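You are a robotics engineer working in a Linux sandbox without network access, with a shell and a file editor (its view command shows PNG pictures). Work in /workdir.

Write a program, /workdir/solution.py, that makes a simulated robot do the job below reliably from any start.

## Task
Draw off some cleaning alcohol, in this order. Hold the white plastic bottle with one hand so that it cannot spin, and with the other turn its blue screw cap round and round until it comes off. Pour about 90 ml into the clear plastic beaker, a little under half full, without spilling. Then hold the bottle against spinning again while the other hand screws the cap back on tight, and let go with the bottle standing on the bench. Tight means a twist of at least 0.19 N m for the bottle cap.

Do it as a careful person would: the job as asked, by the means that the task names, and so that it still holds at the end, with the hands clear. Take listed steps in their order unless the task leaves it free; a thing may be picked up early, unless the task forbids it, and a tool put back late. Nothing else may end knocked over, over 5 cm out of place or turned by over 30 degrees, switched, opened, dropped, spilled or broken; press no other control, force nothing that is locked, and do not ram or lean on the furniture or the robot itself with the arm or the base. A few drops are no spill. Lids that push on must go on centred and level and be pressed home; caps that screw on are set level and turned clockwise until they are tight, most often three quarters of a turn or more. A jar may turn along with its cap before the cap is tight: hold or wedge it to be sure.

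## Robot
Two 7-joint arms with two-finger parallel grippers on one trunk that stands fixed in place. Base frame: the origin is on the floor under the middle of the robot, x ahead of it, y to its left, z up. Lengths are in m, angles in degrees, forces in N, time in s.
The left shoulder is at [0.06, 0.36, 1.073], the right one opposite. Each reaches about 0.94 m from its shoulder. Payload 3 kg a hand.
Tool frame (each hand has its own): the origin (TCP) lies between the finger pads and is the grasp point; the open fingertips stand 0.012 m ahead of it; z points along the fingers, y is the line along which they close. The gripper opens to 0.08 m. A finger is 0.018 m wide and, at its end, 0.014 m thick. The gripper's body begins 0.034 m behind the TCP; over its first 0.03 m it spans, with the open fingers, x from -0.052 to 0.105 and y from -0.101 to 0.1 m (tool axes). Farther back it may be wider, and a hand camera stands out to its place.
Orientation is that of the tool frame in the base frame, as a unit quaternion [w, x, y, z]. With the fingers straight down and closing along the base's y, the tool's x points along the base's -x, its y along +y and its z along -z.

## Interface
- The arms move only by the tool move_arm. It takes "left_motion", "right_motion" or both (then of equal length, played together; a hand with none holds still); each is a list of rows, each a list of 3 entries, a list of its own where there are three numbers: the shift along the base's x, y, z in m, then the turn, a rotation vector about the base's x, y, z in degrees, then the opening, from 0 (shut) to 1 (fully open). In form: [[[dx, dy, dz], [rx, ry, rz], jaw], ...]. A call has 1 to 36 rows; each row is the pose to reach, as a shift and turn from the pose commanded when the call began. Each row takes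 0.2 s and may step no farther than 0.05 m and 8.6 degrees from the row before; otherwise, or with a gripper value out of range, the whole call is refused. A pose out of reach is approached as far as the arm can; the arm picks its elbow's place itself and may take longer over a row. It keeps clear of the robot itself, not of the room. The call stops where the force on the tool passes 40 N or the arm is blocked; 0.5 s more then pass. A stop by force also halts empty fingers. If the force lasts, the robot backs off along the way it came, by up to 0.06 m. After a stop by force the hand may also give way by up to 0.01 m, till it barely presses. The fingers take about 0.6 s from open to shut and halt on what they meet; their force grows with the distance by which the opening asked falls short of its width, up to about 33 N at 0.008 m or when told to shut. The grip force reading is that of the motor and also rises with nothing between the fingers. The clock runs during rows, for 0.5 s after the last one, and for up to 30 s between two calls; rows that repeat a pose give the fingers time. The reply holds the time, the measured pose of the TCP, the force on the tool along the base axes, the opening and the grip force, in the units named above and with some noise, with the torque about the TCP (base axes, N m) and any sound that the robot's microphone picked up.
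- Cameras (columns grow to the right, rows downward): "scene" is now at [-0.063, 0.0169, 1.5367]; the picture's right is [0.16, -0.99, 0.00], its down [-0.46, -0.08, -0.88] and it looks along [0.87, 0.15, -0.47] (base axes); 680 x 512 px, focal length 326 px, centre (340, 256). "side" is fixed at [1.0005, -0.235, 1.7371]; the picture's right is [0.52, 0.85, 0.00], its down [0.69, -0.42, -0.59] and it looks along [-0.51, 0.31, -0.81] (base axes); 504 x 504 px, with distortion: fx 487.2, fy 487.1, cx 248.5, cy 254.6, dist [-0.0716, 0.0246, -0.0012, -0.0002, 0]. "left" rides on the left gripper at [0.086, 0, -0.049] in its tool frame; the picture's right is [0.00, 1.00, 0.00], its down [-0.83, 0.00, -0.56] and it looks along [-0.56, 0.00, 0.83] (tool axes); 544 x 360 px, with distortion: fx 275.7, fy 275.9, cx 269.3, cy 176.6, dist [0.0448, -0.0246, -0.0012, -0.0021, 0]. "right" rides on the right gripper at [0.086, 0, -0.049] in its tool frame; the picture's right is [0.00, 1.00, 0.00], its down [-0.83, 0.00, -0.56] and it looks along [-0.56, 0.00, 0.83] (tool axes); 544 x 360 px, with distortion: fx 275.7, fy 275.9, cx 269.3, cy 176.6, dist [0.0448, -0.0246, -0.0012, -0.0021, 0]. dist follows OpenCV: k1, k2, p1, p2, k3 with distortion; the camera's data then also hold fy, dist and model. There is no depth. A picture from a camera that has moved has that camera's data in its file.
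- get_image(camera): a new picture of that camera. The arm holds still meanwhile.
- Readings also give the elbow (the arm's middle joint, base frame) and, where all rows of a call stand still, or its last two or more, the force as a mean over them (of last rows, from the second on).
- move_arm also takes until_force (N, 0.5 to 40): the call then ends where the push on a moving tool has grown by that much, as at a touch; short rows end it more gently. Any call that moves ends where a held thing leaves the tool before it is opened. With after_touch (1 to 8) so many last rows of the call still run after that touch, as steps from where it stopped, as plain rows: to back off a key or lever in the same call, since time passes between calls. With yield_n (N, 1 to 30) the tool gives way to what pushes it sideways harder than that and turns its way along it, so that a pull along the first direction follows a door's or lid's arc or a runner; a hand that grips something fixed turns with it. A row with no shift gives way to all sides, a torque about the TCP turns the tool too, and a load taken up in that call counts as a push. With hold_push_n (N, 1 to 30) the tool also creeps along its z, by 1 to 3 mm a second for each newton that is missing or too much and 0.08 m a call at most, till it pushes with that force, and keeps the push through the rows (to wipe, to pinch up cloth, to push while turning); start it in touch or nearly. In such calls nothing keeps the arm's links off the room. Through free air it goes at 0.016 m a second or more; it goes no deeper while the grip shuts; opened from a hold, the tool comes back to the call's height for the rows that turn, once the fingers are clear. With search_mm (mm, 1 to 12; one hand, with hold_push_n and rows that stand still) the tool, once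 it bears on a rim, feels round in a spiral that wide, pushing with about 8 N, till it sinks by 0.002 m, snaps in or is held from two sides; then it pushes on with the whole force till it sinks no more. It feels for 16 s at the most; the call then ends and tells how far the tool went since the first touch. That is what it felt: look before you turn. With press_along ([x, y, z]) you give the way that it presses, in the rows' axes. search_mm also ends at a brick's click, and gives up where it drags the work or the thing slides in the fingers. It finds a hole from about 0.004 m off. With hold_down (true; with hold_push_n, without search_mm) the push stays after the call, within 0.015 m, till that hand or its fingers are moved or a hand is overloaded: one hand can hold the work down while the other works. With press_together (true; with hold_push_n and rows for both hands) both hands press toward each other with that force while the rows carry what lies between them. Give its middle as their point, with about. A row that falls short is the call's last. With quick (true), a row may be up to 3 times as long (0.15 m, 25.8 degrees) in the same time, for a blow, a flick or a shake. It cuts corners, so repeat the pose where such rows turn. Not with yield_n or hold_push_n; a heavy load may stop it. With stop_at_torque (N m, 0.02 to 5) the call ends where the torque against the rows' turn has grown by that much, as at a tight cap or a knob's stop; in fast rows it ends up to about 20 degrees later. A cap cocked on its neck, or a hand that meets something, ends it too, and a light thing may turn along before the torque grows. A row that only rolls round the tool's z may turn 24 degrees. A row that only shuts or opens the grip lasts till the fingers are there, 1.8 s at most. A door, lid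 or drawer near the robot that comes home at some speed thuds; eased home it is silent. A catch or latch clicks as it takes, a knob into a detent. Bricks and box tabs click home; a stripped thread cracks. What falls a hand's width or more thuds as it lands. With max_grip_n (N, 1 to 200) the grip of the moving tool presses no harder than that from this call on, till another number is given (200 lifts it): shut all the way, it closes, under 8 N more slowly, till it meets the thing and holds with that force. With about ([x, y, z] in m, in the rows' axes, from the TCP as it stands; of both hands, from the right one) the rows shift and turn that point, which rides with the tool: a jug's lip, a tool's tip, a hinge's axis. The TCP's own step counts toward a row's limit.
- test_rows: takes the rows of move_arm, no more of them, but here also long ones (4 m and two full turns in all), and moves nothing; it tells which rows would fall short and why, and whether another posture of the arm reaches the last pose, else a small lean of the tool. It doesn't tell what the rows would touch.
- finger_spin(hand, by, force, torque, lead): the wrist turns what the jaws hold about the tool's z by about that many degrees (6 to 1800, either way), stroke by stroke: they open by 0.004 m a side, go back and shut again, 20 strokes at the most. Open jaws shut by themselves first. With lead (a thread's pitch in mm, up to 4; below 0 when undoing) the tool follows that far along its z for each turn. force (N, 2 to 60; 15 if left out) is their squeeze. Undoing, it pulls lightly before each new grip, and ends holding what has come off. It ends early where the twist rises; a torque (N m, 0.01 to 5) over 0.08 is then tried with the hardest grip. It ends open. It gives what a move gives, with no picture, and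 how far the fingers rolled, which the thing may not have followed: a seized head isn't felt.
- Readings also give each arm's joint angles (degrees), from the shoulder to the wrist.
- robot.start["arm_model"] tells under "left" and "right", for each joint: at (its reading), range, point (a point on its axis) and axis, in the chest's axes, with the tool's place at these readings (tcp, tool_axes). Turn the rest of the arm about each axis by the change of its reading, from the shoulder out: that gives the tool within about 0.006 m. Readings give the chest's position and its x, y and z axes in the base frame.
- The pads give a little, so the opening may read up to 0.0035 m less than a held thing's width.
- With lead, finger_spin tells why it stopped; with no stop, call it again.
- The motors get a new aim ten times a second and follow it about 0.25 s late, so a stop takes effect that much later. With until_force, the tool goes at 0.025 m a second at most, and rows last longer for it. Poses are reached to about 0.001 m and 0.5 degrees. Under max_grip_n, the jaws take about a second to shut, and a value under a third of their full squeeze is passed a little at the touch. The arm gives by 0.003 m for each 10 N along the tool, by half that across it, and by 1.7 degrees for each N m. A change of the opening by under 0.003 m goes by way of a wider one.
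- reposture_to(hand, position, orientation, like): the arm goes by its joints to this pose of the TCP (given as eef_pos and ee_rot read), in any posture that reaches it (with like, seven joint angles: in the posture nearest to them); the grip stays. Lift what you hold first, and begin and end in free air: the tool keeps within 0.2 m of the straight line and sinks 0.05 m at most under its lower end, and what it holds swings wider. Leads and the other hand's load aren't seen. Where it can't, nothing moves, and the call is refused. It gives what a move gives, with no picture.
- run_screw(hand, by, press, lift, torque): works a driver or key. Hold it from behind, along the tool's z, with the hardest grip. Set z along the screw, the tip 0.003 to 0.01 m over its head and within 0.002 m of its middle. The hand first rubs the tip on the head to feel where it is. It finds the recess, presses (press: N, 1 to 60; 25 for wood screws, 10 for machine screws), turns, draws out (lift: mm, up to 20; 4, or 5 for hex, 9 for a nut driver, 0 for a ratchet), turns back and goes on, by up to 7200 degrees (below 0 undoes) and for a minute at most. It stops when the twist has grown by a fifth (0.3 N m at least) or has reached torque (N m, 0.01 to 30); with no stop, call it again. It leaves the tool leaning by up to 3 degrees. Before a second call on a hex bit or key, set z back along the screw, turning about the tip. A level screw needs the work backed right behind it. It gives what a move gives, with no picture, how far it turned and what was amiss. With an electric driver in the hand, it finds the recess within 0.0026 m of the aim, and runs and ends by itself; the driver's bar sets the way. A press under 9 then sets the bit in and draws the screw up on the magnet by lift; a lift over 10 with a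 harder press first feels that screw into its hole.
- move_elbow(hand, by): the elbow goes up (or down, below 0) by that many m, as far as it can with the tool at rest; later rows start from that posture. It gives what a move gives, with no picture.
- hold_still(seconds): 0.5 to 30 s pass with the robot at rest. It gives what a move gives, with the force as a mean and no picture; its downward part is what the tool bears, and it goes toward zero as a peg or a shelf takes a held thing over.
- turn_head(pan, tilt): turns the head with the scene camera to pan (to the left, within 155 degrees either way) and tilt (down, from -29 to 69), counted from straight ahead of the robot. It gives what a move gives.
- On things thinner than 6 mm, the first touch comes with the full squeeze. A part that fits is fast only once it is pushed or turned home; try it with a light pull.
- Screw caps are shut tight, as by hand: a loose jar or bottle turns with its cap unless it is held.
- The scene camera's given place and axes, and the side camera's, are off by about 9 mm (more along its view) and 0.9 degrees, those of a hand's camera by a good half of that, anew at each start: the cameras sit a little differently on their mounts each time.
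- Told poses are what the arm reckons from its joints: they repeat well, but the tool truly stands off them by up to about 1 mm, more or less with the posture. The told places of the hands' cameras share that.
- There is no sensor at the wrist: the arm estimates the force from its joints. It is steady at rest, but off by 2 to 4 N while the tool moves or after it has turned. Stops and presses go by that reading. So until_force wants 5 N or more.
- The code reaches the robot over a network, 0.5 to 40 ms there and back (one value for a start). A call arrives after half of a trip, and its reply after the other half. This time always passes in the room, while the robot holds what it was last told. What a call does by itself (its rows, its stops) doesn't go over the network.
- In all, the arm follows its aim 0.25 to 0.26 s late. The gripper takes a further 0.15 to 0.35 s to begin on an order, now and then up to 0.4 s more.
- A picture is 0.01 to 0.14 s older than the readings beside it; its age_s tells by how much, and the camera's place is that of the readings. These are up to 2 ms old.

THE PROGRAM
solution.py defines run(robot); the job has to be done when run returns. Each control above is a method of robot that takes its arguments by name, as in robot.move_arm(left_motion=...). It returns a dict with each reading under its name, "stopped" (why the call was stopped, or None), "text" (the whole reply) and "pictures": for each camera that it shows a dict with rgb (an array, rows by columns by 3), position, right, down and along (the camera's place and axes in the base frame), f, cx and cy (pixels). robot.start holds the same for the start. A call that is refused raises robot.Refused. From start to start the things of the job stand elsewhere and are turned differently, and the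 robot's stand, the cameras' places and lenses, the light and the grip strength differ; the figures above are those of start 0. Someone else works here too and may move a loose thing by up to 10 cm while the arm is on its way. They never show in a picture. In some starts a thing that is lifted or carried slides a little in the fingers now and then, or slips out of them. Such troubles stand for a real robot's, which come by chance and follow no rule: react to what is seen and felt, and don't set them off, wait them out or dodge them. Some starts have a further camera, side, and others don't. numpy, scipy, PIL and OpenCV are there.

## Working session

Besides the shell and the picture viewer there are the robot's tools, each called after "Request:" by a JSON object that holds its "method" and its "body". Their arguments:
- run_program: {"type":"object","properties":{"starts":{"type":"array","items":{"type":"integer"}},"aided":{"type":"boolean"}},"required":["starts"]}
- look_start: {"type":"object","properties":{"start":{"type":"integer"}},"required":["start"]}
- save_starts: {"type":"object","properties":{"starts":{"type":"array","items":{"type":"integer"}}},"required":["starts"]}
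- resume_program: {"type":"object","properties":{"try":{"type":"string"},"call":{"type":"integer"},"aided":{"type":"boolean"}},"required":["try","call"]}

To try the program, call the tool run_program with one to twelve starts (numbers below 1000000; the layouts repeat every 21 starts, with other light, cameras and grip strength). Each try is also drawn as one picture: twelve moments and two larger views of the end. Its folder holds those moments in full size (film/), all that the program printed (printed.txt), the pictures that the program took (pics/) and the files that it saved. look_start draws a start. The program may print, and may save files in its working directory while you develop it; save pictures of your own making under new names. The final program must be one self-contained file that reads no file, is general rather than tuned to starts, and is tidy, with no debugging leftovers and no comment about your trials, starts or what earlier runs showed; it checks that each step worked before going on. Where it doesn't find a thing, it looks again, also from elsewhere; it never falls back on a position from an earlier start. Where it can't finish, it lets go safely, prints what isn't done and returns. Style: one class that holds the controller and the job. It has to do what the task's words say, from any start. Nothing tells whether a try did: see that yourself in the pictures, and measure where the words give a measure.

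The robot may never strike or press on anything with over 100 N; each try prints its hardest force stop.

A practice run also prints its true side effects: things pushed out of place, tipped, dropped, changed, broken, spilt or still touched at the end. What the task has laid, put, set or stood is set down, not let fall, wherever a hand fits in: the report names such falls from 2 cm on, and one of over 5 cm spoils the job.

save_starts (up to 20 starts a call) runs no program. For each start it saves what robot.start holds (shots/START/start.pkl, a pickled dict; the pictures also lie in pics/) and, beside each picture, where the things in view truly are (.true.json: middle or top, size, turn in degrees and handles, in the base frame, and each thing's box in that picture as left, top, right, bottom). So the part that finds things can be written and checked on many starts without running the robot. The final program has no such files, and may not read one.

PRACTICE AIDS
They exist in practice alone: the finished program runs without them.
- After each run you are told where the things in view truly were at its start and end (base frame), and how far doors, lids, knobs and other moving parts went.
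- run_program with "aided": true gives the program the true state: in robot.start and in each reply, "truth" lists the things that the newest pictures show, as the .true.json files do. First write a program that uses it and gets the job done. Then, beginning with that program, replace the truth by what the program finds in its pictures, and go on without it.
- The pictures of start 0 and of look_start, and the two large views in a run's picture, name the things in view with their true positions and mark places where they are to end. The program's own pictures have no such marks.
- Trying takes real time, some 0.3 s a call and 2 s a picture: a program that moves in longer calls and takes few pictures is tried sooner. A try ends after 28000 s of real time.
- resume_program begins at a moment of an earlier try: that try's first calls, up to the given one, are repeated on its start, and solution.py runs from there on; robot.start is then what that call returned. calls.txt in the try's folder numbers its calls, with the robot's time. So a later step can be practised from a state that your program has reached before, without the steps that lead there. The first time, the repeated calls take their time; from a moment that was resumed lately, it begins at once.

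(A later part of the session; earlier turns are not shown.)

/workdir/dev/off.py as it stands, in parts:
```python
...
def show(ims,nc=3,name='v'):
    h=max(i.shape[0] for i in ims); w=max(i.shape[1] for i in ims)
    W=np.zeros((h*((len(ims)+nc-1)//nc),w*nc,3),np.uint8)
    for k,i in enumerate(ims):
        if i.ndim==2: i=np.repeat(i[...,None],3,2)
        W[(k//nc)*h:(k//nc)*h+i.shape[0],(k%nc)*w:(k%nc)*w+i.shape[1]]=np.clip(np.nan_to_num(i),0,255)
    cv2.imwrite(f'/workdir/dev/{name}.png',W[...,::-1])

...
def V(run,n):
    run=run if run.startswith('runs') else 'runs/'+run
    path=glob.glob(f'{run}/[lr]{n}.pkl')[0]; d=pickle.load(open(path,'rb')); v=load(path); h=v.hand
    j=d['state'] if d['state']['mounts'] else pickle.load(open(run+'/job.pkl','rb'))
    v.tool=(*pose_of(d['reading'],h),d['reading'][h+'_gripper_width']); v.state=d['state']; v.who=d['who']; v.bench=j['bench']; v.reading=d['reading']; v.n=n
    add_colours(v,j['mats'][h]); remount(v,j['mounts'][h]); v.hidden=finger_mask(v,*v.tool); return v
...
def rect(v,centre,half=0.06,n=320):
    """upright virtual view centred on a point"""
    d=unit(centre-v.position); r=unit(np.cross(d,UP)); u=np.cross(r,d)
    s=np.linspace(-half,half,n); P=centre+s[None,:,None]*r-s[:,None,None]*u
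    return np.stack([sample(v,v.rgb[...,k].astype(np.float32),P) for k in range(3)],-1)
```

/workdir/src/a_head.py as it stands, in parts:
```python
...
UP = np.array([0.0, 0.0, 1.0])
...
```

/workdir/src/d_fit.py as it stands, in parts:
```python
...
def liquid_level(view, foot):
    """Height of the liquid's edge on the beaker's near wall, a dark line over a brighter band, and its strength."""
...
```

View /workdir/runs/027_start124/film.png

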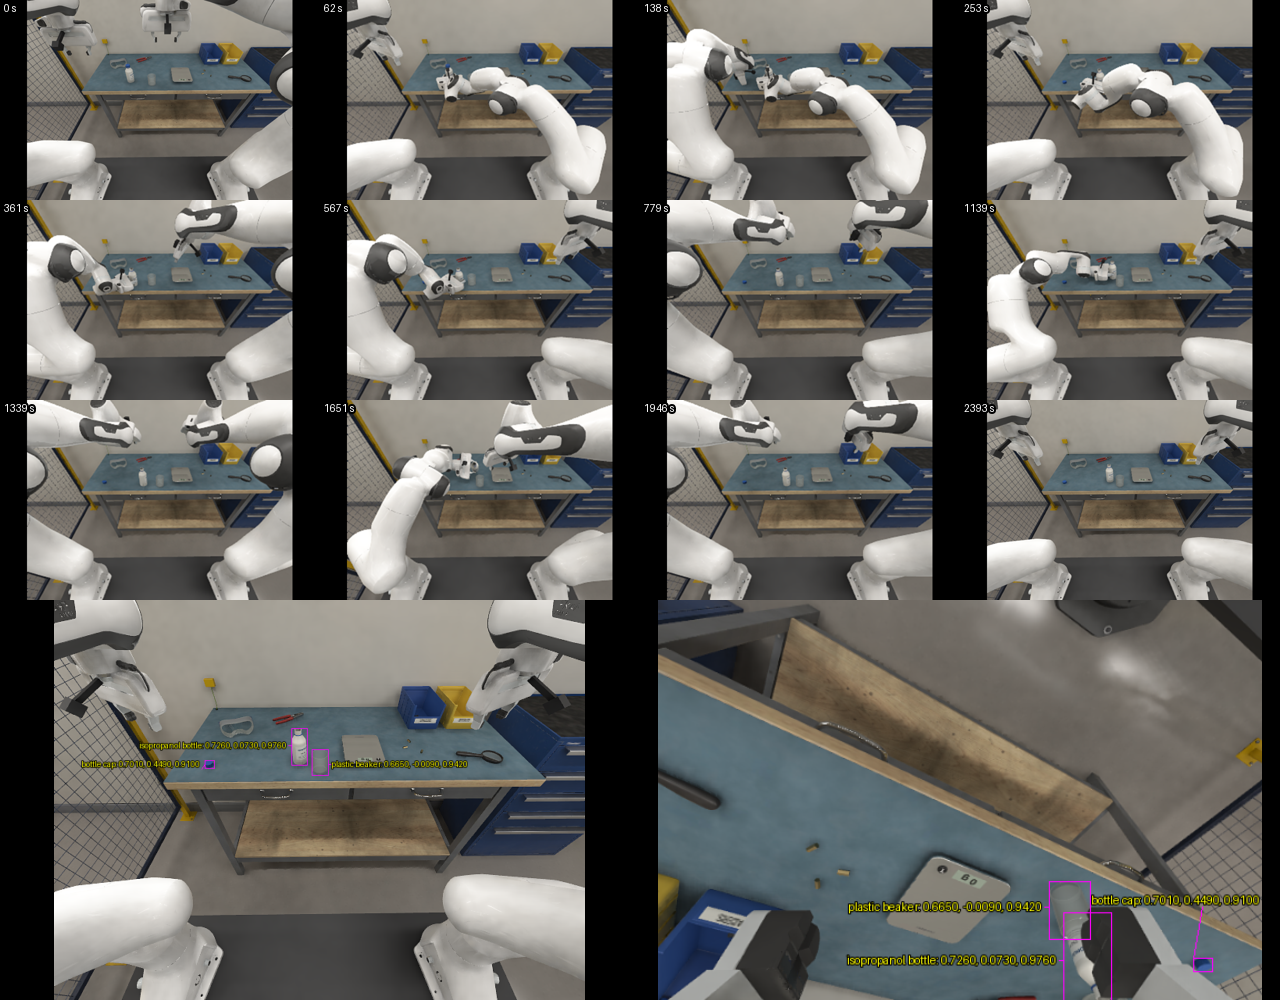

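```bash
cd /workdir && sed -n 128,158p runs/027_start124/log.txt | cut -c1-160; cat dev/lv.py; cat dev/off.py
```

```text
confirm beaker [0.6824 0.0534 0.8978] 0.4352
  #85 move_arm left follow<move<pour<run t 207.4 [0.6748, 0.1726, 1.1241] q [10, 12, 4, 96, 14, 67, -78] F [-1.8, -5.1, -0.6] w 0.0799 [] 
  #86 pic left picture<look<poured_ml<pour 
confirm beaker [0.6821 0.0542 0.8978] 0.4914
level 0.0625 0.0069 0
  #87 move_arm right follow<move<carry<tilt_to t 209.9 [0.6483, -0.0128, 1.0184] q [26, 16, 4, 114, -73, 23, -142] F [-0.8, 2.7, -4.1] w 0.0571 [] 
  #88 pic right picture<look<see_in_hand<check_grip 
in hand [73.8 -1.3  2.6] 0.5 0.73
  #89 pic left picture<look<carry<tilt_to 
confirm beaker [0.6824 0.0543 0.8978] 0.4918
tilt 79.5 90.0
  #90 move_arm right follow<move<tilt_till_enough<pour t 214.4 [0.6461, -0.0189, 1.019] q [26, 17, 8, 112, -60, 36, -161] F [0.8, 3.7, -4.0] w 0.0571 [] 
  #91 hold_still right wait<tilt_till_enough<pour<run t 218.4 [0.6461, -0.019, 1.019] q [26, 17, 8, 112, -60, 36, -161] F [1.2, 3.8, -3.7] w 0.0571 [] 
  #92 pic right picture<look<see_in_hand<check_grip 
in hand [73.8 -1.6  2.4] 0.4 0.74
  #93 pic left picture<look<poured_ml<tilt_till_enough 
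confirm beaker [0.6822 0.0543 0.8978] 0.5022
level 0.065 0.0161 145
  #94 move_arm right follow<move<retrace<pour t 221.7 [0.6481, -0.0127, 1.0187] q [26, 16, 5, 114, -72, 23, -143] F [-0.2, 0.9, -4.4] w 0.0571 [] 
  #95 move_arm right follow<move<retrace<pour t 222.7 [0.6481, -0.0129, 1.0178] q [26, 16, 4, 114, -74, 23, -141] F [0.8, 2.3, -3.4] w 0.0571 [] 
  #96 hold_still right wait<retrace<pour<run t 224.2 [0.6481, -0.0129, 1.0179] q [26, 16, 4, 114, -74, 23, -141] F [0.4, 2.5, -3.6] w 0.0571 [] 
  #97 pic left picture<look<poured_ml<pour 
confirm beaker [0.6823 0.0544 0.8978] 0.4949
level 0.0653 0.0056 0
  #98 pic left picture<look<poured_ml<pour 
confirm beaker [0.6822 0.0543 0.8978] 0.4989
level 0.0613 0.0074 0
  #99 pic left picture<look<poured_ml<pour 
confirm beaker [0.6824 0.0541 0.8978] 0.4884
level 0.0668 0.0084 0
SETBACK the liquid in the beaker isn't seen clearly
exec(open('/workdir/dev/off.py').read())
ims=[]
for run in sys.argv[1:]:
  for n in pics(run,'poured')[2:]:
    v=V(run,n); f=v.state['place']['beaker']; l,s=liquid_level(v,f)
    im=np.clip(np.nan_to_num(rect(v,f+0.05*UP,0.06,260))*1.6-50,0,255).astype(np.uint8)
    cv2.putText(im,f'{n} {l*1000:.1f} {s:.3f}',(3,255),0,.5,(255,255,0)); ims.append(im)
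show(ims,5)
import pickle,sys,glob,time,os
import numpy as np
np.set_printoptions(precision=3,suppress=True,linewidth=200)
VERB=[0]
def DEBUG(*a):
    if VERB[0]: print(*a)
AREA=((0.42,1.16),(-0.56,0.56))
for f in sorted(glob.glob('/workdir/src/[a-y]_*.py')): exec(compile(open(f).read(),f,'exec'))
def load(path):
    d=pickle.load(open(path,'rb')); v=make_view('left' if os.path.basename(path)[0]=='l' else 'right',d['cam']); v.rgb=d['cam']['rgb']
    v.truth={t['name']:t for t in d['o'].get('truth',[])}; return v
def survey(run,idx=range(5)):
    views=[load(f'{run}/{h}{i}.pkl') for h in 'lr' for i in idx]
    zone=lattice(np.arange(.65,.96,.01),np.arange(-.3,.31,.01),[0.9])
    for h in SIDE:
        s=np.array([[sample(v,v.log[...,k].copy(),zone).ravel() for k in range(3)] for v in views if v.hand==h])
        s=np.moveaxis(s,1,0).reshape(3,-1)
        mat=(np.nanmedian(s-s[1],1)+np.nanmedian(s[1])).astype(np.float32)
        for v in views:
            if v.hand==h: add_colours(v,mat)
    return views
def cal(run):
    views=survey(run)
    if not os.path.exists(run+'/cal.pkl'): pickle.dump(calibrate(views),open(run+'/cal.pkl','wb'))
    m,z=pickle.load(open(run+'/cal.pkl','rb'))
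    for v in views: prep(v,m)
    return views,m,z
def show(ims,nc=3,name='v'):
    h=max(i.shape[0] for i in ims); w=max(i.shape[1] for i in ims)
    W=np.zeros((h*((len(ims)+nc-1)//nc),w*nc,3),np.uint8)
    for k,i in enumerate(ims):
        if i.ndim==2: i=np.repeat(i[...,None],3,2)
        W[(k//nc)*h:(k//nc)*h+i.shape[0],(k%nc)*w:(k%nc)*w+i.shape[1]]=np.clip(np.nan_to_num(i),0,255)
    cv2.imwrite(f'/workdir/dev/{name}.png',W[...,::-1])

CA=np.array([[0,1,0],[-np.cos(np.radians(34.2)),0,-np.sin(np.radians(34.2))],[-np.sin(np.radians(34.2)),0,np.cos(np.radians(34.2))]])
def prep(v,m,w=0.08):
    remount(v,m[v.hand]); R=v.told[1].T@CA; v.tool=(v.told[0]-R@CAMERA,R); v.hidden=finger_mask(v,*v.tool,w)
def draw(v,items,im=None):
    im=v.rgb.copy() if im is None else im
    e=v.hidden^ndimage.binary_erosion(v.hidden); im[e]=(255,255,0)
    for parts,foot,ax in items:
        for c,prof in parts:
            u,w=project(v,outline(v.position,prof,foot[None],ax[None],8))
            for a,b in zip(u.ravel(),w.ravel()):
                if 0<=a<im.shape[1]-1 and 0<=b<im.shape[0]-1: im[int(round(b)),int(round(a))]=(255,0,0)
    return im

def pose_of(rd,h): return np.array(rd[h+'_eef_pos']),Rotation.from_quat(np.roll(rd[h+'_ee_rot'],-1)).as_matrix()
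def V(run,n):
    run=run if run.startswith('runs') else 'runs/'+run
    path=glob.glob(f'{run}/[lr]{n}.pkl')[0]; d=pickle.load(open(path,'rb')); v=load(path); h=v.hand
    j=d['state'] if d['state']['mounts'] else pickle.load(open(run+'/job.pkl','rb'))
    v.tool=(*pose_of(d['reading'],h),d['reading'][h+'_gripper_width']); v.state=d['state']; v.who=d['who']; v.bench=j['bench']; v.reading=d['reading']; v.n=n
    add_colours(v,j['mats'][h]); remount(v,j['mounts'][h]); v.hidden=finger_mask(v,*v.tool); return v
def pics(run,who=''):
    run=run if run.startswith('runs') else 'runs/'+run
    return [int(l.split()[0][1:]) for l in open(run+'/log.txt') if ' pic ' in l and who in l]
def rect(v,centre,half=0.06,n=320):
    """upright virtual view centred on a point"""
    d=unit(centre-v.position); r=unit(np.cross(d,UP)); u=np.cross(r,d)
    s=np.linspace(-half,half,n); P=centre+s[None,:,None]*r-s[:,None,None]*u
    return np.stack([sample(v,v.rgb[...,k].astype(np.float32),P) for k in range(3)],-1)
```

```bash
cd /workdir && for r in runs/026_* runs/027_*; do echo $r $(grep -E "^level|^tilt" $r/log.txt | awk '/^tilt/{printf "[%.1f] ",$2} /^level/{printf "%s(%d) ",$4,$3*1000}' | cut -c1-330); done
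```

```text
runs/026_start110 0(1) [79.5] 0(2) [82.0] 0(12) [84.5] 34(58) [87.0] 55(62) [89.0] 80(63) [89.6] 83(58)
runs/026_start113 0(2) [79.5] 0(2) [82.0] 0(10) [84.5] 25(56) [87.0] 54(45) [89.0] 71(52) [90.1] 78(92) [90.8] 89(62) 87(60)
runs/026_start114 0(1) [79.5] 0(0) [82.0] 0(2) [84.5] 24(36) [87.0] 45(35) [89.5] 71(58) [90.6] 85(58) [91.0] 84(92) [91.4] 89(65) 90(63)
runs/026_start115 0(3) [79.5] 0(5) [82.0] 0(13) [84.5] 27(71) [87.0] 54(99) [89.0] 72(65) [87.1] 71(63) [88.2] 72(71) [89.2] 73(99) [90.2] 77(97) [90.9] 83(99) [91.3] 90(96) 95(58)
runs/026_start116 0(6) [79.5] 0(4) [82.0] 0(8) [84.5] 16(30) [87.0] 42(42) [89.5] 70(65) [90.6] 81(51) [91.1] 85(84) [91.5] 86(116) [91.9] 89(116) 93(61)
runs/026_start117 0(0) [79.5] 0(3) [82.0] 0(3) [84.5] 26(58) [87.0] 52(41) [89.2] 67(48) [90.5] 86(49) [90.9] 94(49) 91(61)
runs/026_start118 0(3) [79.5] 0(2) [82.0] 0(1) [84.5] 27(60) [87.0] 48(64) [89.4] 66(65) [90.8] 85(61) [91.2] 87(57) 87(67)
runs/026_start119 0(2) [79.5] 0(2) [82.0] 0(7) [84.5] 19(42) [87.0] 50(61) [89.3] 71(71) [90.4] 81(73) [90.9] 85(66) [91.3] 85(105) [91.7] 89(98) 93(50)
runs/026_start120 0(2) [79.5] 0(2) [82.0] 0(3) [84.5] 20(40) [87.0] 45(53) [89.5] 71(64) [90.6] 80(59) [91.1] 86(69) [91.5] 85(105) [91.9] 89(104) 92(67)
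runs/026_start121 0(4) [79.5] 0(3) [82.0] 0(13) [84.5] 26(77) [87.0] 47(86) [89.4] 72(61) [90.5] 85(55) [90.9] 85(79) [91.3] 88(50) 89(46)
runs/026_start122 0(2) [79.5] 0(1) [82.0] 0(1) [84.5] 17(39) [87.0] 48(64) [89.4] 70(65) [90.5] 82(74) [88.0] 81(60) [88.5] 81(60) [89.0] 81(66) [89.5] 82(66) [90.0] 83(66) [90.4] 85(87) [90.8] 88(84) 92(66)
runs/026_start123 0(1) [79.5] 0(3) [82.0] 0(8) [84.5] 25(49) [87.0] 48(52) [89.4] 72(62) [90.4] 82(59) [90.8] 83(81) [91.2] 89(80) 93(61)
runs/027_start124 0(6) [79.5] 145(16) 0(5) 0(7) 0(8) 0(1) 0(4) 0(4) 0(3) 0(3) 0(2) 0(2) 0(2) 0(1) 0(1) 0(4) 0(1) 0(5) 0(2) 0(3) 0(1) 0(3) 0(1) 0(4) 0(1) 0(3) 0(4) 0(2) 0(1) 0(2) 0(1) 0(2) 0(2) 0(2) 0(3) 0(3) 0(1) 0(3)
runs/027_start125 0(2) [79.5] 0(2) [82.0] 0(2) [84.5] 22(60) [87.0] 45(57) [89.5] 69(72) [90.7] 78(112) [91.3] 87(111) 92(57)
runs/027_start126 0(3) [79.5] 0(5) [82.0] 0(6) [84.5] 27(42) [87.0] 53(45) [89.1] 68(59) [90.3] 78(65) [91.0] 85(67) [91.4] 89(70) 93(48)
runs/027_start127 0(7) [79.5] 0(3) [82.0] 0(11) [84.5] 32(56) [87.0] 50(68) [89.2] 74(74) [90.2] 79(70) [90.8] 87(70) [91.2] 91(67) 89(75)
runs/027_start128 0(6) [79.5] 0(2) [82.0] 0(4) [84.5] 29(51) [87.0] 55(54) [89.0] 68(56) [90.2] 86(62) [90.6] 83(76) [91.0] 87(78) [91.4] 92(52) 92(53)
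runs/027_start129 0(5) [79.5] 0(5) [82.0] 6(18) [84.5] 23(72) [87.0] 49(77) [89.3] 75(74) [90.2] 84(80) [90.6] 89(52) 87(57)
runs/027_start130 0(1) [79.5] 0(2) [82.0] 0(3) [84.5] 22(70) [87.0] 44(63) [89.5] 71(79) [90.6] 81(80) [91.1] 86(78) [91.5] 90(70) 89(73)
runs/027_start131 0(3) [79.5] 0(4) [82.0] 0(6) [84.5] 27(81) [87.0] 52(90) [89.2] 68(100) [90.4] 81(94) [90.9] 85(97) [91.3] 87(109) 92(76)
runs/027_start132 0(5) [79.5] 0(3) [82.0] 0(3) [84.5] 27(57) [87.0] 52(62) [89.1] 71(48) [90.2] 83(76) [90.6] 86(75) [91.0] 89(121) 91(73)
runs/027_start133 0(7) [79.5] 0(5) [82.0] 6(17) [84.5] 25(51) [87.0] 48(58) [89.4] 71(60) [90.4] 87(68) [90.8] 87(76) 87(68)
runs/027_start134 0(3) [79.5] 0(3) [82.0] 0(2) [84.5] 25(61) [87.0] 47(66) [89.4] 75(46) [90.3] 78(70) [90.9] 86(42) [91.3] 89(69) 89(70)
runs/027_start135 0(6) [79.5] 0(3) [82.0] 0(5) [84.5] 18(23) [87.0] 44(74) [89.5] 68(57) [90.7] 78(89) [91.4] 84(86) [91.8] 89(65) 89(65)
```

```bash
cd /workdir && cat > dev/t3.py <<'E'
exec(open('/workdir/dev/off.py').read())
ims=[]
for n in (86,93,97):
    v=V('027_start124',n); f=v.state['place']['beaker']; l,s=liquid_level(v,f)
    im=np.clip(np.nan_to_num(rect(v,f+0.05*UP,0.06,400))*1.6-50,0,255).astype(np.uint8)
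    cv2.putText(im,f'{n} {l*1000:.1f} {s:.3f}',(3,395),0,.5,(255,255,0)); ims.append(im)
show(ims,3)
E
python dev/t3.py
```

```text
(no output)
```

View /workdir/dev/v.png

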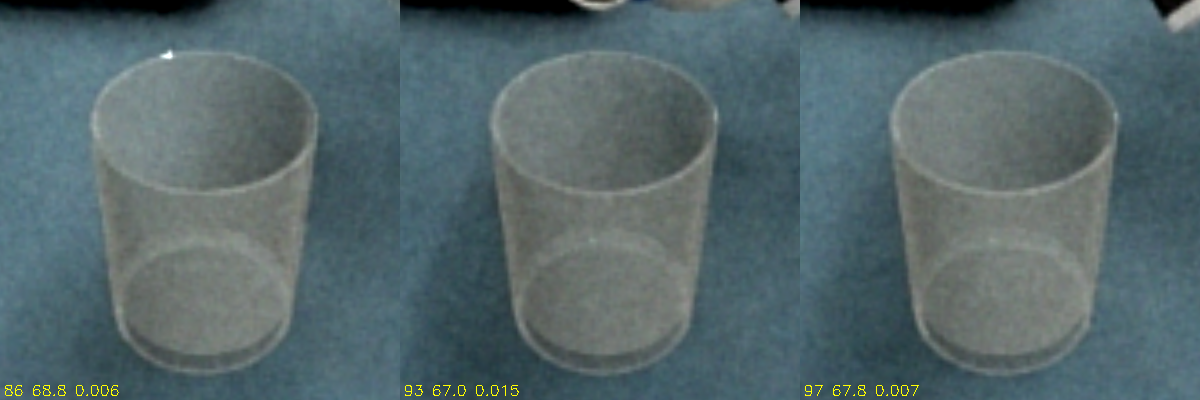

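```bash
cd /workdir && grep -B4 -E "SETBACK the (beaker|bottle) is no" runs/027_start124/log.txt runs/027_start134/log.txt runs/027_start130/log.txt | cut -c10-200; echo; grep -n -E "SETBACK|^survey|^attitude|^hollow|^take|^tip|^cap spot|^fetch|^sight|confirm_cap" runs/027_start135/log.txt | cut -c1-200 | head -90
```

```text
start124/log.txt-  #333 pic left picture<look<take_bottle<hold_for_pouring 
start124/log.txt-confirm bottle [0.6759 0.1485 0.8978] 0.3246
start124/log.txt-confirm beaker [0.6851 0.0406 0.8978] 0.3563
start124/log.txt-confirm wide beaker [ 0.6914 -0.0071  0.8978] 0.5128
start124/log.txt:SETBACK the beaker is no longer seen where it was

start124/log.txt-  #377 reposture_to right travel<pour<run<run t 716.1 [0.6968, -0.1445, 1.1774] q [14, 19, 0, 79, 15, 80, -81] F [-0.5, -3.4, 0.1] w 0.0799 [] 
start124/log.txt-  #378 pic right picture<look<pour<run 
start124/log.txt-confirm beaker [0.6854 0.0833 0.8978] 0.1055
start124/log.txt-confirm wide beaker [ 0.6654 -0.0072  0.8978] 0.4898
start124/log.txt:SETBACK the beaker is no longer seen where it was

start124/log.txt-  #767 pic left picture<look<take_bottle<hold_for_pouring 
start124/log.txt-confirm bottle [0.679  0.1227 0.8978] 0.3481
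start124/log.txt-confirm beaker [ 0.6689 -0.0315  0.8978] 0.3676
start124/log.txt-confirm wide beaker [ 0.669  -0.0314  0.8978] 0.3686
start124/log.txt:SETBACK the beaker is no longer seen where it was

start124/log.txt-  #863 pic left picture<look<let_go<set_down 
start124/log.txt-  #864 move_arm left follow<move<rise<let_go t 1541.5 [0.7055, 0.1776, 1.1783] q [-26, 43, 36, 73, 61, 102, 71] F [-1.3, -0.3, -0.5] w 0.0799 [] 
start124/log.txt-confirm bottle [0.674  0.0969 0.8978] 0.1849
start124/log.txt-confirm wide bottle [0.6739 0.0969 0.8978] 0.185
start124/log.txt:SETBACK the bottle is no longer seen where it was

start124/log.txt-  #987 pic left picture<look<take_bottle<hold_for_pouring 
start124/log.txt-confirm bottle [0.6775 0.0947 0.8978] 0.3119
start124/log.txt-confirm beaker [ 0.6659 -0.0224  0.8978] 0.4683
start124/log.txt-confirm wide beaker [ 0.6659 -0.0224  0.8978] 0.4683
start124/log.txt:SETBACK the beaker is no longer seen where it was

start124/log.txt-  #1108 pic left picture<look<take_bottle<hold_for_pouring 
start124/log.txt-confirm bottle [0.6798 0.0963 0.8978] 0.3583
start124/log.txt-confirm beaker [ 0.6708 -0.0315  0.8978] 0.4527
start124/log.txt-confirm wide beaker [ 0.6711 -0.0332  0.8978] 0.4501
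start124/log.txt:SETBACK the beaker is no longer seen where it was

start134/log.txt-  #32 pic left picture<look<take_bottle<fetch 
start134/log.txt-confirm bottle [0.8552 0.1828 0.9007] 0.4256
start134/log.txt-confirm beaker [0.723  0.0953 0.9007] 0.4024
start134/log.txt-confirm wide beaker [0.7229 0.0954 0.9007] 0.4025
start134/log.txt:SETBACK the beaker is no longer seen where it was

start134/log.txt-  #71 pic left picture<look<take_bottle<fetch 
start134/log.txt-confirm bottle [0.8553 0.1826 0.9007] 0.4249
start134/log.txt-confirm beaker [0.7227 0.0948 0.9007] 0.4047
start134/log.txt-confirm wide beaker [0.7228 0.095  0.9007] 0.4054
start134/log.txt:SETBACK the beaker is no longer seen where it was

start134/log.txt-  #112 pic left picture<look<take_bottle<fetch 
start134/log.txt-confirm bottle [0.8553 0.1826 0.9007] 0.4229
start134/log.txt-confirm beaker [0.7227 0.0945 0.9007] 0.4246
start134/log.txt-confirm wide beaker [0.7227 0.0943 0.9007] 0.4245
start134/log.txt:SETBACK the beaker is no longer seen where it was

start130/log.txt-  #199 pic left picture<look<let_go<set_down 
start130/log.txt-  #200 move_arm left follow<move<rise<let_go t 368.9 [0.6106, -0.0238, 1.1811] q [32, 4, 11, 120, -122, 51, -45] F [-2.5, 0.6, -0.9] w 0.0795 [] 
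start130/log.txt-confirm bottle [ 0.6985 -0.0259  0.9012] 0.5272
start130/log.txt-confirm wide bottle [ 0.6984 -0.0259  0.9012] 0.5273
start130/log.txt:SETBACK the bottle is no longer seen where it was

26:survey bottle [ 0.7792 -0.0955  0.902 ] 0.344
28:survey beaker [ 0.8844 -0.0226  0.902 ] 0.4919
35:fetch 1000.0 5.246 {'cost': 0.27, 'foot': [0.675, -0.025, 0.902], 'bearing': -9.805, 'lift': 0.018}
36:take {'cost': 1.522, 'hand': 'right', 'foot': [0.779, -0.095, 0.902], 'bearing': -9.805, 'height': 0.078, 'start': [30, 2, 4, 121, -120, 53, -46], 'end': [26, 35, 1, 102, -135, 57, -29]}
63:SETBACK the bottle has slid in the fingers
111:survey bottle [ 0.7794 -0.0958  0.902 ] 0.3359
113:survey beaker [ 0.8841 -0.0222  0.902 ] 0.4833
119:fetch 1000.0 5.621 {'cost': 0.47, 'foot': [0.7, 0.05, 0.902], 'bearing': 5.165, 'lift': 0.018}
120:take {'cost': 1.543, 'hand': 'right', 'foot': [0.779, -0.096, 0.902], 'bearing': -24.835, 'height': 0.078, 'start': [36, 12, 6, 110, -104, 71, -56], 'end': [30, 39, 1, 97, -117, 67, -39]}
162:take {'cost': 3.22, 'hand': 'right', 'foot': [0.7, 0.05, 0.902], 'bearing': -12.355, 'height': 0.062, 'start': [48, 11, 6, 112, -104, 71, -55], 'end': [43, 40, 1, 98, -117, 68, -37]}
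190:sight [0.7    0.05   1.0367] [0.7035 0.0474 1.0362] 0.7213
198:cap spot [0.7   0.3   0.902] 1.1372
206:  #147 pic left picture<look<confirm_cap<lay_cap_aside 
207:attitude [0.6984 0.2993 0.902 ] 0.7983 [  0.6904   0.2973 186.9606] 0.4946
208:hollow [np.float32(-0.13389952), 0]
245:SETBACK the bottle has slid in the fingers
253:SETBACK the bottle has slid in the fingers
260:SETBACK the bottle has slid in the fingers
306:survey bottle [ 0.7846 -0.0756  0.902 ] 0.3655
308:survey cap [0.6998 0.299  0.902 ] 0.5888
309:attitude [0.6996 0.299  0.902 ] 0.589 [ 0.6992  0.2931 97.4261] 0.3633
310:hollow [np.float32(-1.7084994), 0]
311:survey beaker [ 0.8846 -0.0227  0.902 ] 0.4946
317:take {'cost': 3.096, 'hand': 'right', 'foot': [0.785, -0.076, 0.902], 'bearing': -23.57, 'height': 0.062, 'start': [-2, 19, 50, 109, -113, 80, -59], 'end': [3, 49, 36, 95, -134, 81, -48]}
483:fetch 1000.0 2.7271 {'cost': 0.819, 'foot': [0.675, 0.025, 0.902], 'bearing': -23.57, 'lift': 0.018}
484:take {'cost': 0.801, 'hand': 'right', 'foot': [0.785, -0.076, 0.902], 'bearing': -23.57, 'height': 0.062, 'start': [37, 14, 6, 108, -104, 70, -56], 'end': [31, 43, 1, 93, -117, 67, -39]}
522:take {'cost': 0.817, 'hand': 'right', 'foot': [0.681, 0.025, 0.902], 'bearing': 46.843, 'height': 0.062, 'start': [-21, -13, 45, 133, 144, 44, 37], 'end': [-10, 39, 41, 111, 151, 46, -5]}
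555:sight [0.6807 0.0255 0.902 ] [0.6799 0.0272 0.9031] 0.6158
564:sight [0.6996 0.299  0.902 ] [0.6994 0.299  0.9024] 0.6225
567:  #387 pic left picture<look<confirm_cap<pick_up_cap 
568:attitude [0.6985 0.2994 0.902 ] 0.7933 [0.6911 0.298  9.6502] 0.4124
569:hollow [np.float32(-0.10750587), 0]
578:SETBACK the left hand didn't get there (stopped in row 22 (left hand): the held thing left the tool; the commanded pose is now the measured one)
615:survey bottle [0.6809 0.0259 0.902 ] 0.3616
617:survey cap [0.7317 0.3015 0.902 ] 0.627
618:attitude [0.7318 0.3016 0.902 ] 0.6272 [ 0.7306  0.2953 95.3834] 0.4109
619:hollow [np.float32(1.6065316), 0]
620:survey beaker [ 0.8844 -0.0225  0.902 ] 0.4995
626:tip {'cost': 0.305, 'hand': 'left', 'first': [0.732, 0.302, 0.902, 120.0, 90.0], 'last': [0.725, 0.3, 0.902, -120.0, 90.0], 'lift': 0.03, 'start': [-1, 24, 7, 91, -3, 66, -53]} [0. 0. 1.]
631:  #434 pic left picture<look<confirm_cap<tip_cap 
632:attitude [0.7327 0.3022 0.902 ] 0.7995 [ 0.7262  0.3128 72.6178] 0.5395
633:hollow [np.float32(0.6101164), 0]
645:tip {'cost': 0.614, 'hand': 'left', 'first': [0.725, 0.3, 0.902, -120.0, 115.0], 'last': [0.725, 0.3, 0.902, -120.0, 32.0], 'lift': 0.016, 'start': [10, 18, 0, 102, -29, 54, 86]} [-0. -0.  1.]
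650:  #450 pic left picture<look<confirm_cap<tip_cap 
651:attitude [0.7239 0.2995 0.902 ] 0.7997 [  0.7163   0.2897 179.532 ] 0.4663
652:hollow [0, 0]
653:SETBACK the cap doesn't lie as it was thought to
683:survey bottle [0.6812 0.0257 0.902 ] 0.358
685:survey cap [0.7244 0.3    0.902 ] 0.6152
686:attitude [0.7245 0.3001 0.902 ] 0.6153 [ 0.7245  0.2949 75.3763] 0.3463
687:hollow [np.float32(2.2562642), 0]
688:survey beaker [ 0.8846 -0.0224  0.902 ] 0.4908
695:tip {'cost': 0.317, 'hand': 'left', 'first': [0.725, 0.3, 0.902, -180.0, 90.0], 'last': [0.725, 0.3, 0.902, 60.0, 90.0], 'lift': 0.03, 'start': [4, 22, 1, 93, -1, 65, 5]} [0. 0. 1.]
700:  #484 pic left picture<look<confirm_cap<tip_cap 
701:attitude [0.7244 0.3007 0.902 ] 0.8 [  0.7118   0.3006 132.8392] 0.5475
702:hollow [np.float32(0.5551571), 0]
714:tip {'cost': 0.51, 'hand': 'left', 'first': [0.725, 0.3, 0.902, 60.0, 115.0], 'last': [0.725, 0.3, 0.902, 60.0, 32.0], 'lift': 0.016, 'start': [-16, 33, 20, 79, 11, 82, -120]} [0. 0. 1.]
719:  #500 pic left picture<look<confirm_cap<tip_cap 
720:attitude [0.7255 0.2995 0.902 ] 0.757 [  0.7299   0.3112 122.3873] 0.4497
721:hollow [0, 0]
722:SETBACK the cap doesn't lie as it was thought to
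750:survey bottle [0.6812 0.0256 0.902 ] 0.3656
752:survey cap [0.7242 0.2995 0.902 ] 0.612
753:attitude [0.7243 0.2994 0.902 ] 0.6121 [  0.7232   0.2938 102.4001] 0.3688
754:hollow [np.float32(3.2399335), 0]
755:survey beaker [ 0.8845 -0.0226  0.902 ] 0.4932
762:tip {'cost': 0.488, 'hand': 'left', 'first': [0.724, 0.299, 0.902, -160.0, 90.0], 'last': [0.7, 0.3, 0.902, -120.0, 90.0], 'lift': 0.03, 'start': [5, 22, 0, 93, 0, 65, 25]} [0. 0. 1.]
768:  #533 pic left picture<look<confirm_cap<tip_cap 
769:attitude [0.7236 0.3001 0.902 ] 0.7995 [  0.7125   0.2957 153.7394] 0.5587
770:hollow [np.float32(0.5906958), 0]
781:tip {'cost': 0.648, 'hand': 'left', 'first': [0.7, 0.3, 0.902, -120.0, 115.0], 'last': [0.7, 0.3, 0.902, -120.0, 32.0], 'lift': 0.016, 'start': [10, 14, 0, 108, -30, 53, 88]} [-0. -0.  1.]
785:  #547 pic left picture<look<confirm_cap<tip_cap 
786:attitude [0.6982 0.2996 0.902 ] 0.7999 [  0.6905   0.2899 179.2657] 0.4673
787:hollow [0, 0]
788:SETBACK the cap doesn't lie as it was thought to
815:survey bottle [0.681  0.0256 0.902 ] 0.3639
817:survey cap [0.699  0.2999 0.902 ] 0.6285
818:attitude [0.699  0.2999 0.902 ] 0.6285 [  0.6984   0.2934 110.1667] 0.3975
819:hollow [np.float32(1.978405), 0]
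820:survey beaker [ 0.8846 -0.0226  0.902 ] 0.5059
826:tip {'cost': 0.401, 'hand': 'left', 'first': [0.699, 0.3, 0.902, 140.0, 90.0], 'last': [0.675, 0.3, 0.902, 60.0, 90.0], 'lift': 0.03, 'start': [10, 18, -6, 99, 2, 63, -36]} [0. 0. 1.]
831:  #578 pic left picture<look<confirm_cap<tip_cap 
832:attitude [0.6997 0.3009 0.902 ] 0.8 [ 0.6898  0.3085 93.0573] 0.5423
833:hollow [np.float32(0.5411927), 0]
845:tip {'cost': 0.601, 'hand': 'left', 'first': [0.675, 0.3, 0.902, 60.0, 115.0], 'last': [0.675, 0.3, 0.902, 60.0, 32.0], 'lift': 0.016, 'start': [-10, 22, 11, 94, 18, 78, -125]} [0. 0. 1.]
850:  #594 pic left picture<look<confirm_cap<tip_cap 
851:attitude [0.6758 0.2991 0.902 ] 0.7587 [  0.6801   0.3111 122.1282] 0.4522
852:hollow [0, 0]
853:SETBACK the cap doesn't lie as it was thought to
884:survey bottle [0.6814 0.0257 0.902 ] 0.3582
```

```bash
cd /workdir && sed -n 52,75p runs/027_start135/log.txt | cut -c1-200; echo ...; sed -n 222,275p runs/027_start135/log.txt | cut -c1-200; echo; sed -n 925,958p runs/027_start124/log.txt | cut -c1-200
```

```text
confirm bottle [ 0.779  -0.0956  0.902 ] 0.5181
confirm beaker [ 0.8842 -0.0225  0.902 ] 0.5007
  #35 move_arm right follow<move<take_bottle<fetch t 63.8 [0.7797, -0.095, 0.9798] q [26, 35, 1, 102, -135, 57, -29] F [-0.9, -0.5, 3.9] w 0.08 [] 
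  #36 move_arm right jaws<take_bottle<fetch<hold_for_capping t 65.2 [0.7796, -0.095, 0.9798] q [26, 35, 1, 102, -135, 57, -29] F [-0.7, -0.6, 3.9] w 0.064 [] 
  #37 move_arm right jaws<take_bottle<fetch<hold_for_capping t 67.0 [0.7797, -0.0948, 0.9799] q [26, 35, 1, 102, -135, 57, -29] F [-0.7, -0.4, 4.1] w 0.0557 [] 
  #38 pic right picture<look<see_in_hand<take_bottle 
in hand [51.7  1.5  0.7] 0.0 0.62
  #39 move_arm right follow<move<carry<set_down t 69.5 [0.7794, -0.0949, 0.9992] q [26, 33, 1, 103, -134, 56, -30] F [-1.7, 0.3, 7.9] w 0.0557 [] 
  #40 move_arm right follow<move<carry<set_down t 70.4 [0.7795, -0.0949, 0.9992] q [26, 33, 1, 103, -134, 56, -30] F [-2.2, 0.5, 9.2] w 0.0557 [] 
  #41 pic right picture<look<see_in_hand<check_grip 
in hand [32.3  1.2 -0.2] 0.6 0.59
SETBACK the bottle has slid in the fingers
  #42 move_arm left jaws<clear_hands<run<run t 72.4 [0.4198, 0.4001, 1.2499] q [-6, -34, 0, 125, 0, 89, -36] F [0.2, -0.6, 0.5] w 0.08 [] 
  #43 pic right picture<look<see_in_hand<check_grip 
in hand [32.3  1.2 -0.2] 0.6 0.59
  #44 move_arm right follow<move<carry<set_down t 75.8 [0.7801, -0.0951, 1.0149] q [26, 32, 1, 103, -134, 55, -31] F [-1.2, -0.4, 1.9] w 0.0557 [] 
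  #45 move_arm right follow<move<carry<set_down t 76.7 [0.7791, -0.0947, 1.0184] q [26, 31, 1, 103, -134, 55, -32] F [-1.1, -0.4, 2.0] w 0.0557 [] 
  #46 pic right picture<look<see_in_hand<check_grip 
in hand [32.4  1.3  0.2] 0.6 0.59
  #47 move_arm right follow<move<carry<set_down t 78.8 [0.7811, -0.097, 1.0177] q [26, 31, 1, 103, -134, 55, -32] F [-1.4, 0.3, 2.6] w 0.0557 [] 
  #48 move_arm right follow<move<carry<set_down t 79.8 [0.7818, -0.0957, 1.017] q [26, 32, 1, 102, -134, 55, -32] F [-1.6, 0.1, 4.2] w 0.0557 [] 
  #49 pic right picture<look<see_in_hand<check_grip 
in hand [32.6  1.2  0.2] 0.6 0.59
  #50 move_arm right follow<move<set_down<stand_bottle_nearby t 82.1 [0.781, -0.0962, 1.0068] q [26, 32, 1, 102, -134, 56, -31] F [-1.9, 0.9, 3.4] w 0.0557 [] 
...
  #157 move_arm right follow<move<carry<pour t 314.2 [0.7405, 0.0008, 0.9824] q [38, 37, -2, 99, -125, 60, -34] F [0.0, 1.0, -1.8] w 0.0556 [] 
  #158 pic right picture<look<see_in_hand<check_grip 
in hand [56.9  1.1  5.3] 1.3 0.63
  #159 pic left picture<look<carry<pour 
confirm beaker [ 0.8832 -0.0228  0.902 ] 0.4897
  #160 move_arm right follow<move<carry<pour t 317.2 [0.7814, -0.0488, 0.9932] q [33, 36, -5, 98, -134, 52, -29] F [-2.1, 0.3, -2.1] w 0.0556 [] 
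  #161 pic right picture<look<see_in_hand<check_grip 
in hand [56.5  0.9  5.1] 1.6 0.63
  #162 pic left picture<look<carry<pour 
confirm beaker [ 0.8831 -0.0225  0.902 ] 0.4938
  #163 move_arm right follow<move<carry<pour t 320.3 [0.8215, -0.0981, 0.9928] q [28, 39, -7, 94, -144, 46, -22] F [-0.8, 1.6, -2.2] w 0.0556 [] 
  #164 pic right picture<look<see_in_hand<check_grip 
in hand [56.9  0.9  5.3] 1.5 0.62
  #165 pic left picture<look<carry<pour 
confirm beaker [ 0.8829 -0.0227  0.902 ] 0.5111
  #166 move_arm right follow<move<carry<tilt_to t 322.9 [0.8206, -0.0881, 1.0231] q [29, 36, -7, 93, -142, 44, -25] F [0.1, 0.8, -3.0] w 0.0556 [] 
  #167 pic right picture<look<see_in_hand<check_grip 
in hand [56.3  1.   5.2] 3.1 0.61
  #168 pic left picture<look<carry<tilt_to 
confirm beaker [ 0.8829 -0.0225  0.902 ] 0.5094
  #169 move_arm right follow<move<carry<tilt_to t 328.2 [0.8401, -0.0881, 1.0227] q [34, 40, -16, 86, -144, 33, -64] F [0.5, 0.6, -2.8] w 0.0556 [] 
  #170 pic right picture<look<see_in_hand<check_grip 
in hand [53.7  1.2  5.9] 10.0 0.58
SETBACK the bottle has slid in the fingers
  #171 move_arm right follow<move<retrace<clear_hands t 333.3 [0.8207, -0.0885, 1.0232] q [29, 36, -7, 93, -143, 44, -24] F [1.0, -0.1, -2.6] w 0.0556 [] 
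  #172 hold_still right wait<retrace<clear_hands<run t 334.8 [0.8208, -0.0884, 1.0232] q [29, 36, -7, 93, -143, 44, -24] F [1.0, 0.1, -2.7] w 0.0556 [] 
  #173 move_arm left jaws<clear_hands<run<run t 335.7 [0.7907, 0.2329, 1.182] q [3, 23, -7, 89, 84, 70, 71] F [1.1, 5.1, -0.4] w 0.08 [] 
  #174 reposture_to left travel<park<clear_hands<run t 337.7 [0.6064, 0.2834, 1.2389] q [4, -6, -9, 107, 42, 79, 17] F [0.9, 2.2, -0.3] w 0.08 [] 
  #175 reposture_to left travel<park<clear_hands<run t 339.7 [0.4199, 0.4, 1.2498] q [-6, -35, 0, 126, 0, 89, -36] F [0.7, -1.3, 0.4] w 0.08 [] 
  #176 pic right picture<look<see_in_hand<check_grip 
in hand [56.6  1.2  5.4] 1.5 0.61
SETBACK the bottle has slid in the fingers
  #177 move_arm left jaws<clear_hands<run<run t 341.6 [0.4201, 0.3999, 1.2498] q [-6, -35, 0, 126, 0, 89, -36] F [0.6, -0.9, 0.8] w 0.08 [] 
  #178 pic right picture<look<see_in_hand<check_grip 
in hand [56.7  1.1  5.3] 1.5 0.61
  #179 move_arm right follow<move<carry<set_down t 344.9 [0.8206, -0.0885, 0.9936] q [29, 39, -7, 93, -144, 45, -23] F [-0.4, 0.7, -1.0] w 0.0556 [] 
  #180 pic right picture<look<see_in_hand<check_grip 
in hand [55.2  1.3  4.6] 10.2 0.62
SETBACK the bottle has slid in the fingers
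  #181 move_arm left jaws<clear_hands<run<run t 346.9 [0.42, 0.4, 1.2498] q [-6, -35, 0, 126, 0, 89, -36] F [0.5, -1.2, 0.8] w 0.08 [] 
  #182 pic right picture<look<see_in_hand<check_grip 
in hand [55.6  1.3  4.9] 7.9 0.63
  #183 move_arm right follow<move<carry<set_down t 349.9 [0.8207, -0.0884, 0.9952] q [29, 39, -7, 93, -143, 45, -23] F [-0.7, 1.3, -1.9] w 0.0556 [] 
  #184 pic right picture<look<see_in_hand<check_grip 
in hand [54.9  1.5  5.2] 10.7 0.62
  #185 move_arm right follow<move<carry<set_down t 352.3 [0.7924, -0.0758, 0.9966] q [31, 35, -6, 99, -142, 49, -23] F [-0.5, 0.7, -3.2] w 0.0556 [] 
  #186 pic right picture<look<see_in_hand<check_grip 
in hand [56.2  1.1  5.2] 3.3 0.63
  #187 move_arm right follow<move<set_down<stand_bottle_nearby t 354.7 [0.7814, -0.0746, 0.983] q [32, 35, -6, 101, -142, 51, -22] F [-0.5, -1.1, -2.0] w 0.0556 [] 
  #188 move_arm right follow<touch_down<set_down<stand_bottle_nearby t 358.0 [0.7818, -0.0748, 0.9762] q [32, 36, -6, 101, -142, 52, -21] F [0.5, 0.8, 0.0] w 0.0556 ["stopped in row 14 (right hand): t
  #189 move_arm right jaws<let_go<set_down<stand_bottle_nearby t 359.5 [0.7818, -0.0748, 0.9761] q [32, 36, -6, 101, -143, 52, -21] F [0.2, 1.0, 0.3] w 0.0596 [] 
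  #190 move_arm right jaws<let_go<set_down<stand_bottle_nearby t 360.4 [0.7818, -0.0748, 0.9762] q [32, 36, -6, 101, -142, 52, -21] F [-0.1, 0.9, 0.3] w 0.0636 [] 
  #191 move_arm right jaws<let_go<set_down<stand_bottle_nearby t 361.5 [0.7818, -0.0748, 0.9761] q [32, 36, -6, 101, -143, 52, -21] F [0.3, 0.8, 0.2] w 0.0796 [] 
  #192 move_arm right follow<move<let_go<set_down t 364.2 [0.6969, -0.0726, 0.9762] q [36, 26, -5, 118, -141, 60, -20] F [0.6, 2.3, -0.8] w 0.0796 [] 

  #608 move_arm left follow<move<carry<pour t 1113.4 [0.7451, 0.05, 0.9779] q [-16, 54, 37, 84, 72, 66, 50] F [1.9, 0.8, -2.4] w 0.0571 [] 
  #609 move_arm left follow<move<carry<pour t 1114.4 [0.7449, 0.0487, 0.9792] q [-16, 54, 37, 84, 72, 66, 50] F [1.3, 0.3, -2.3] w 0.0571 [] 
  #610 pic left picture<look<see_in_hand<check_grip 
in hand [70.7 -1.3  2.4] 0.3 0.62
  #611 pic right picture<look<carry<pour 
confirm beaker [ 0.6674 -0.0076  0.8978] 0.4003
  #612 move_arm left follow<move<carry<tilt_to t 1117.2 [0.7449, 0.0506, 1.0187] q [-18, 50, 38, 86, 72, 66, 53] F [1.2, 0.5, -2.8] w 0.0571 [] 
  #613 pic left picture<look<see_in_hand<check_grip 
in hand [70.7 -1.2  2.2] 0.6 0.62
  #614 pic right picture<look<carry<tilt_to 
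confirm beaker [ 0.6683 -0.007   0.8978] 0.4707
  #615 move_arm left follow<move<carry<tilt_to t 1122.6 [0.7442, 0.0295, 1.0187] q [-16, 52, 40, 82, 66, 65, 12] F [1.2, -0.7, -1.3] w 0.0571 [] 
  #616 pic left picture<look<see_in_hand<check_grip 
in hand [69.1 -1.4  0.7] 9.9 0.6
SETBACK the bottle has slid in the fingers
  #617 move_arm left follow<move<retrace<clear_hands t 1128.0 [0.7448, 0.0515, 1.0191] q [-17, 50, 38, 86, 72, 67, 53] F [1.3, -0.6, -2.1] w 0.0571 [] 
  #618 move_arm left follow<move<retrace<clear_hands t 1128.9 [0.7452, 0.0502, 1.0182] q [-17, 50, 38, 85, 72, 67, 53] F [0.9, 0.1, -2.1] w 0.0571 [] 
  #619 hold_still right wait<retrace<clear_hands<run t 1130.5 [0.5242, -0.1509, 1.1776] q [22, -18, 0, 126, 7, 58, -25] F [0.9, -3.4, 0.5] w 0.0799 [] 
  #620 move_arm right jaws<clear_hands<run<run t 1131.4 [0.5242, -0.1509, 1.1776] q [22, -18, 0, 126, 7, 58, -25] F [1.0, -3.2, 0.5] w 0.0799 [] 
  #621 reposture_to right travel<park<clear_hands<run t 1133.1 [0.42, -0.4005, 1.2495] q [-6, -34, 0, 126, 0, 89, -36] F [1.9, -4.8, 0.3] w 0.0799 [] 
  #622 pic left picture<look<see_in_hand<check_grip 
in hand [70.5 -0.8  2.7] 0.6 0.63
SETBACK the bottle has slid in the fingers
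  #623 move_arm right jaws<clear_hands<run<run t 1135.1 [0.4202, -0.4004, 1.25] q [-6, -34, 0, 125, 0, 89, -36] F [2.3, -5.3, 0.3] w 0.0799 [] 
  #624 pic left picture<look<see_in_hand<check_grip 
in hand [70.5 -0.8  2.6] 0.8 0.62
  #625 move_arm left follow<move<carry<set_down t 1138.7 [0.7453, 0.0495, 0.9781] q [-16, 54, 37, 84, 72, 66, 51] F [1.6, 0.7, -0.9] w 0.0571 [] 
  #626 move_arm left follow<move<carry<set_down t 1139.7 [0.7454, 0.0506, 0.9787] q [-16, 54, 37, 84, 72, 67, 50] F [1.6, -0.1, -1.2] w 0.0571 [] 
  #627 pic left picture<look<see_in_hand<check_grip 
in hand [71.  -0.9  2.2] 0.2 0.62
  #628 move_arm left follow<move<carry<set_down t 1142.2 [0.7746, 0.0236, 0.9774] q [-11, 60, 36, 73, 70, 66, 54] F [0.7, 0.7, -2.4] w 0.0571 [] 
  #629 move_arm left follow<move<carry<set_down t 1143.2 [0.776, 0.0241, 0.9781] q [-11, 60, 36, 73, 70, 66, 55] F [-0.5, -0.1, -1.7] w 0.0571 [] 
  #630 pic left picture<look<see_in_hand<check_grip 
in hand [70.7 -0.7  2.6] 0.2 0.61
```

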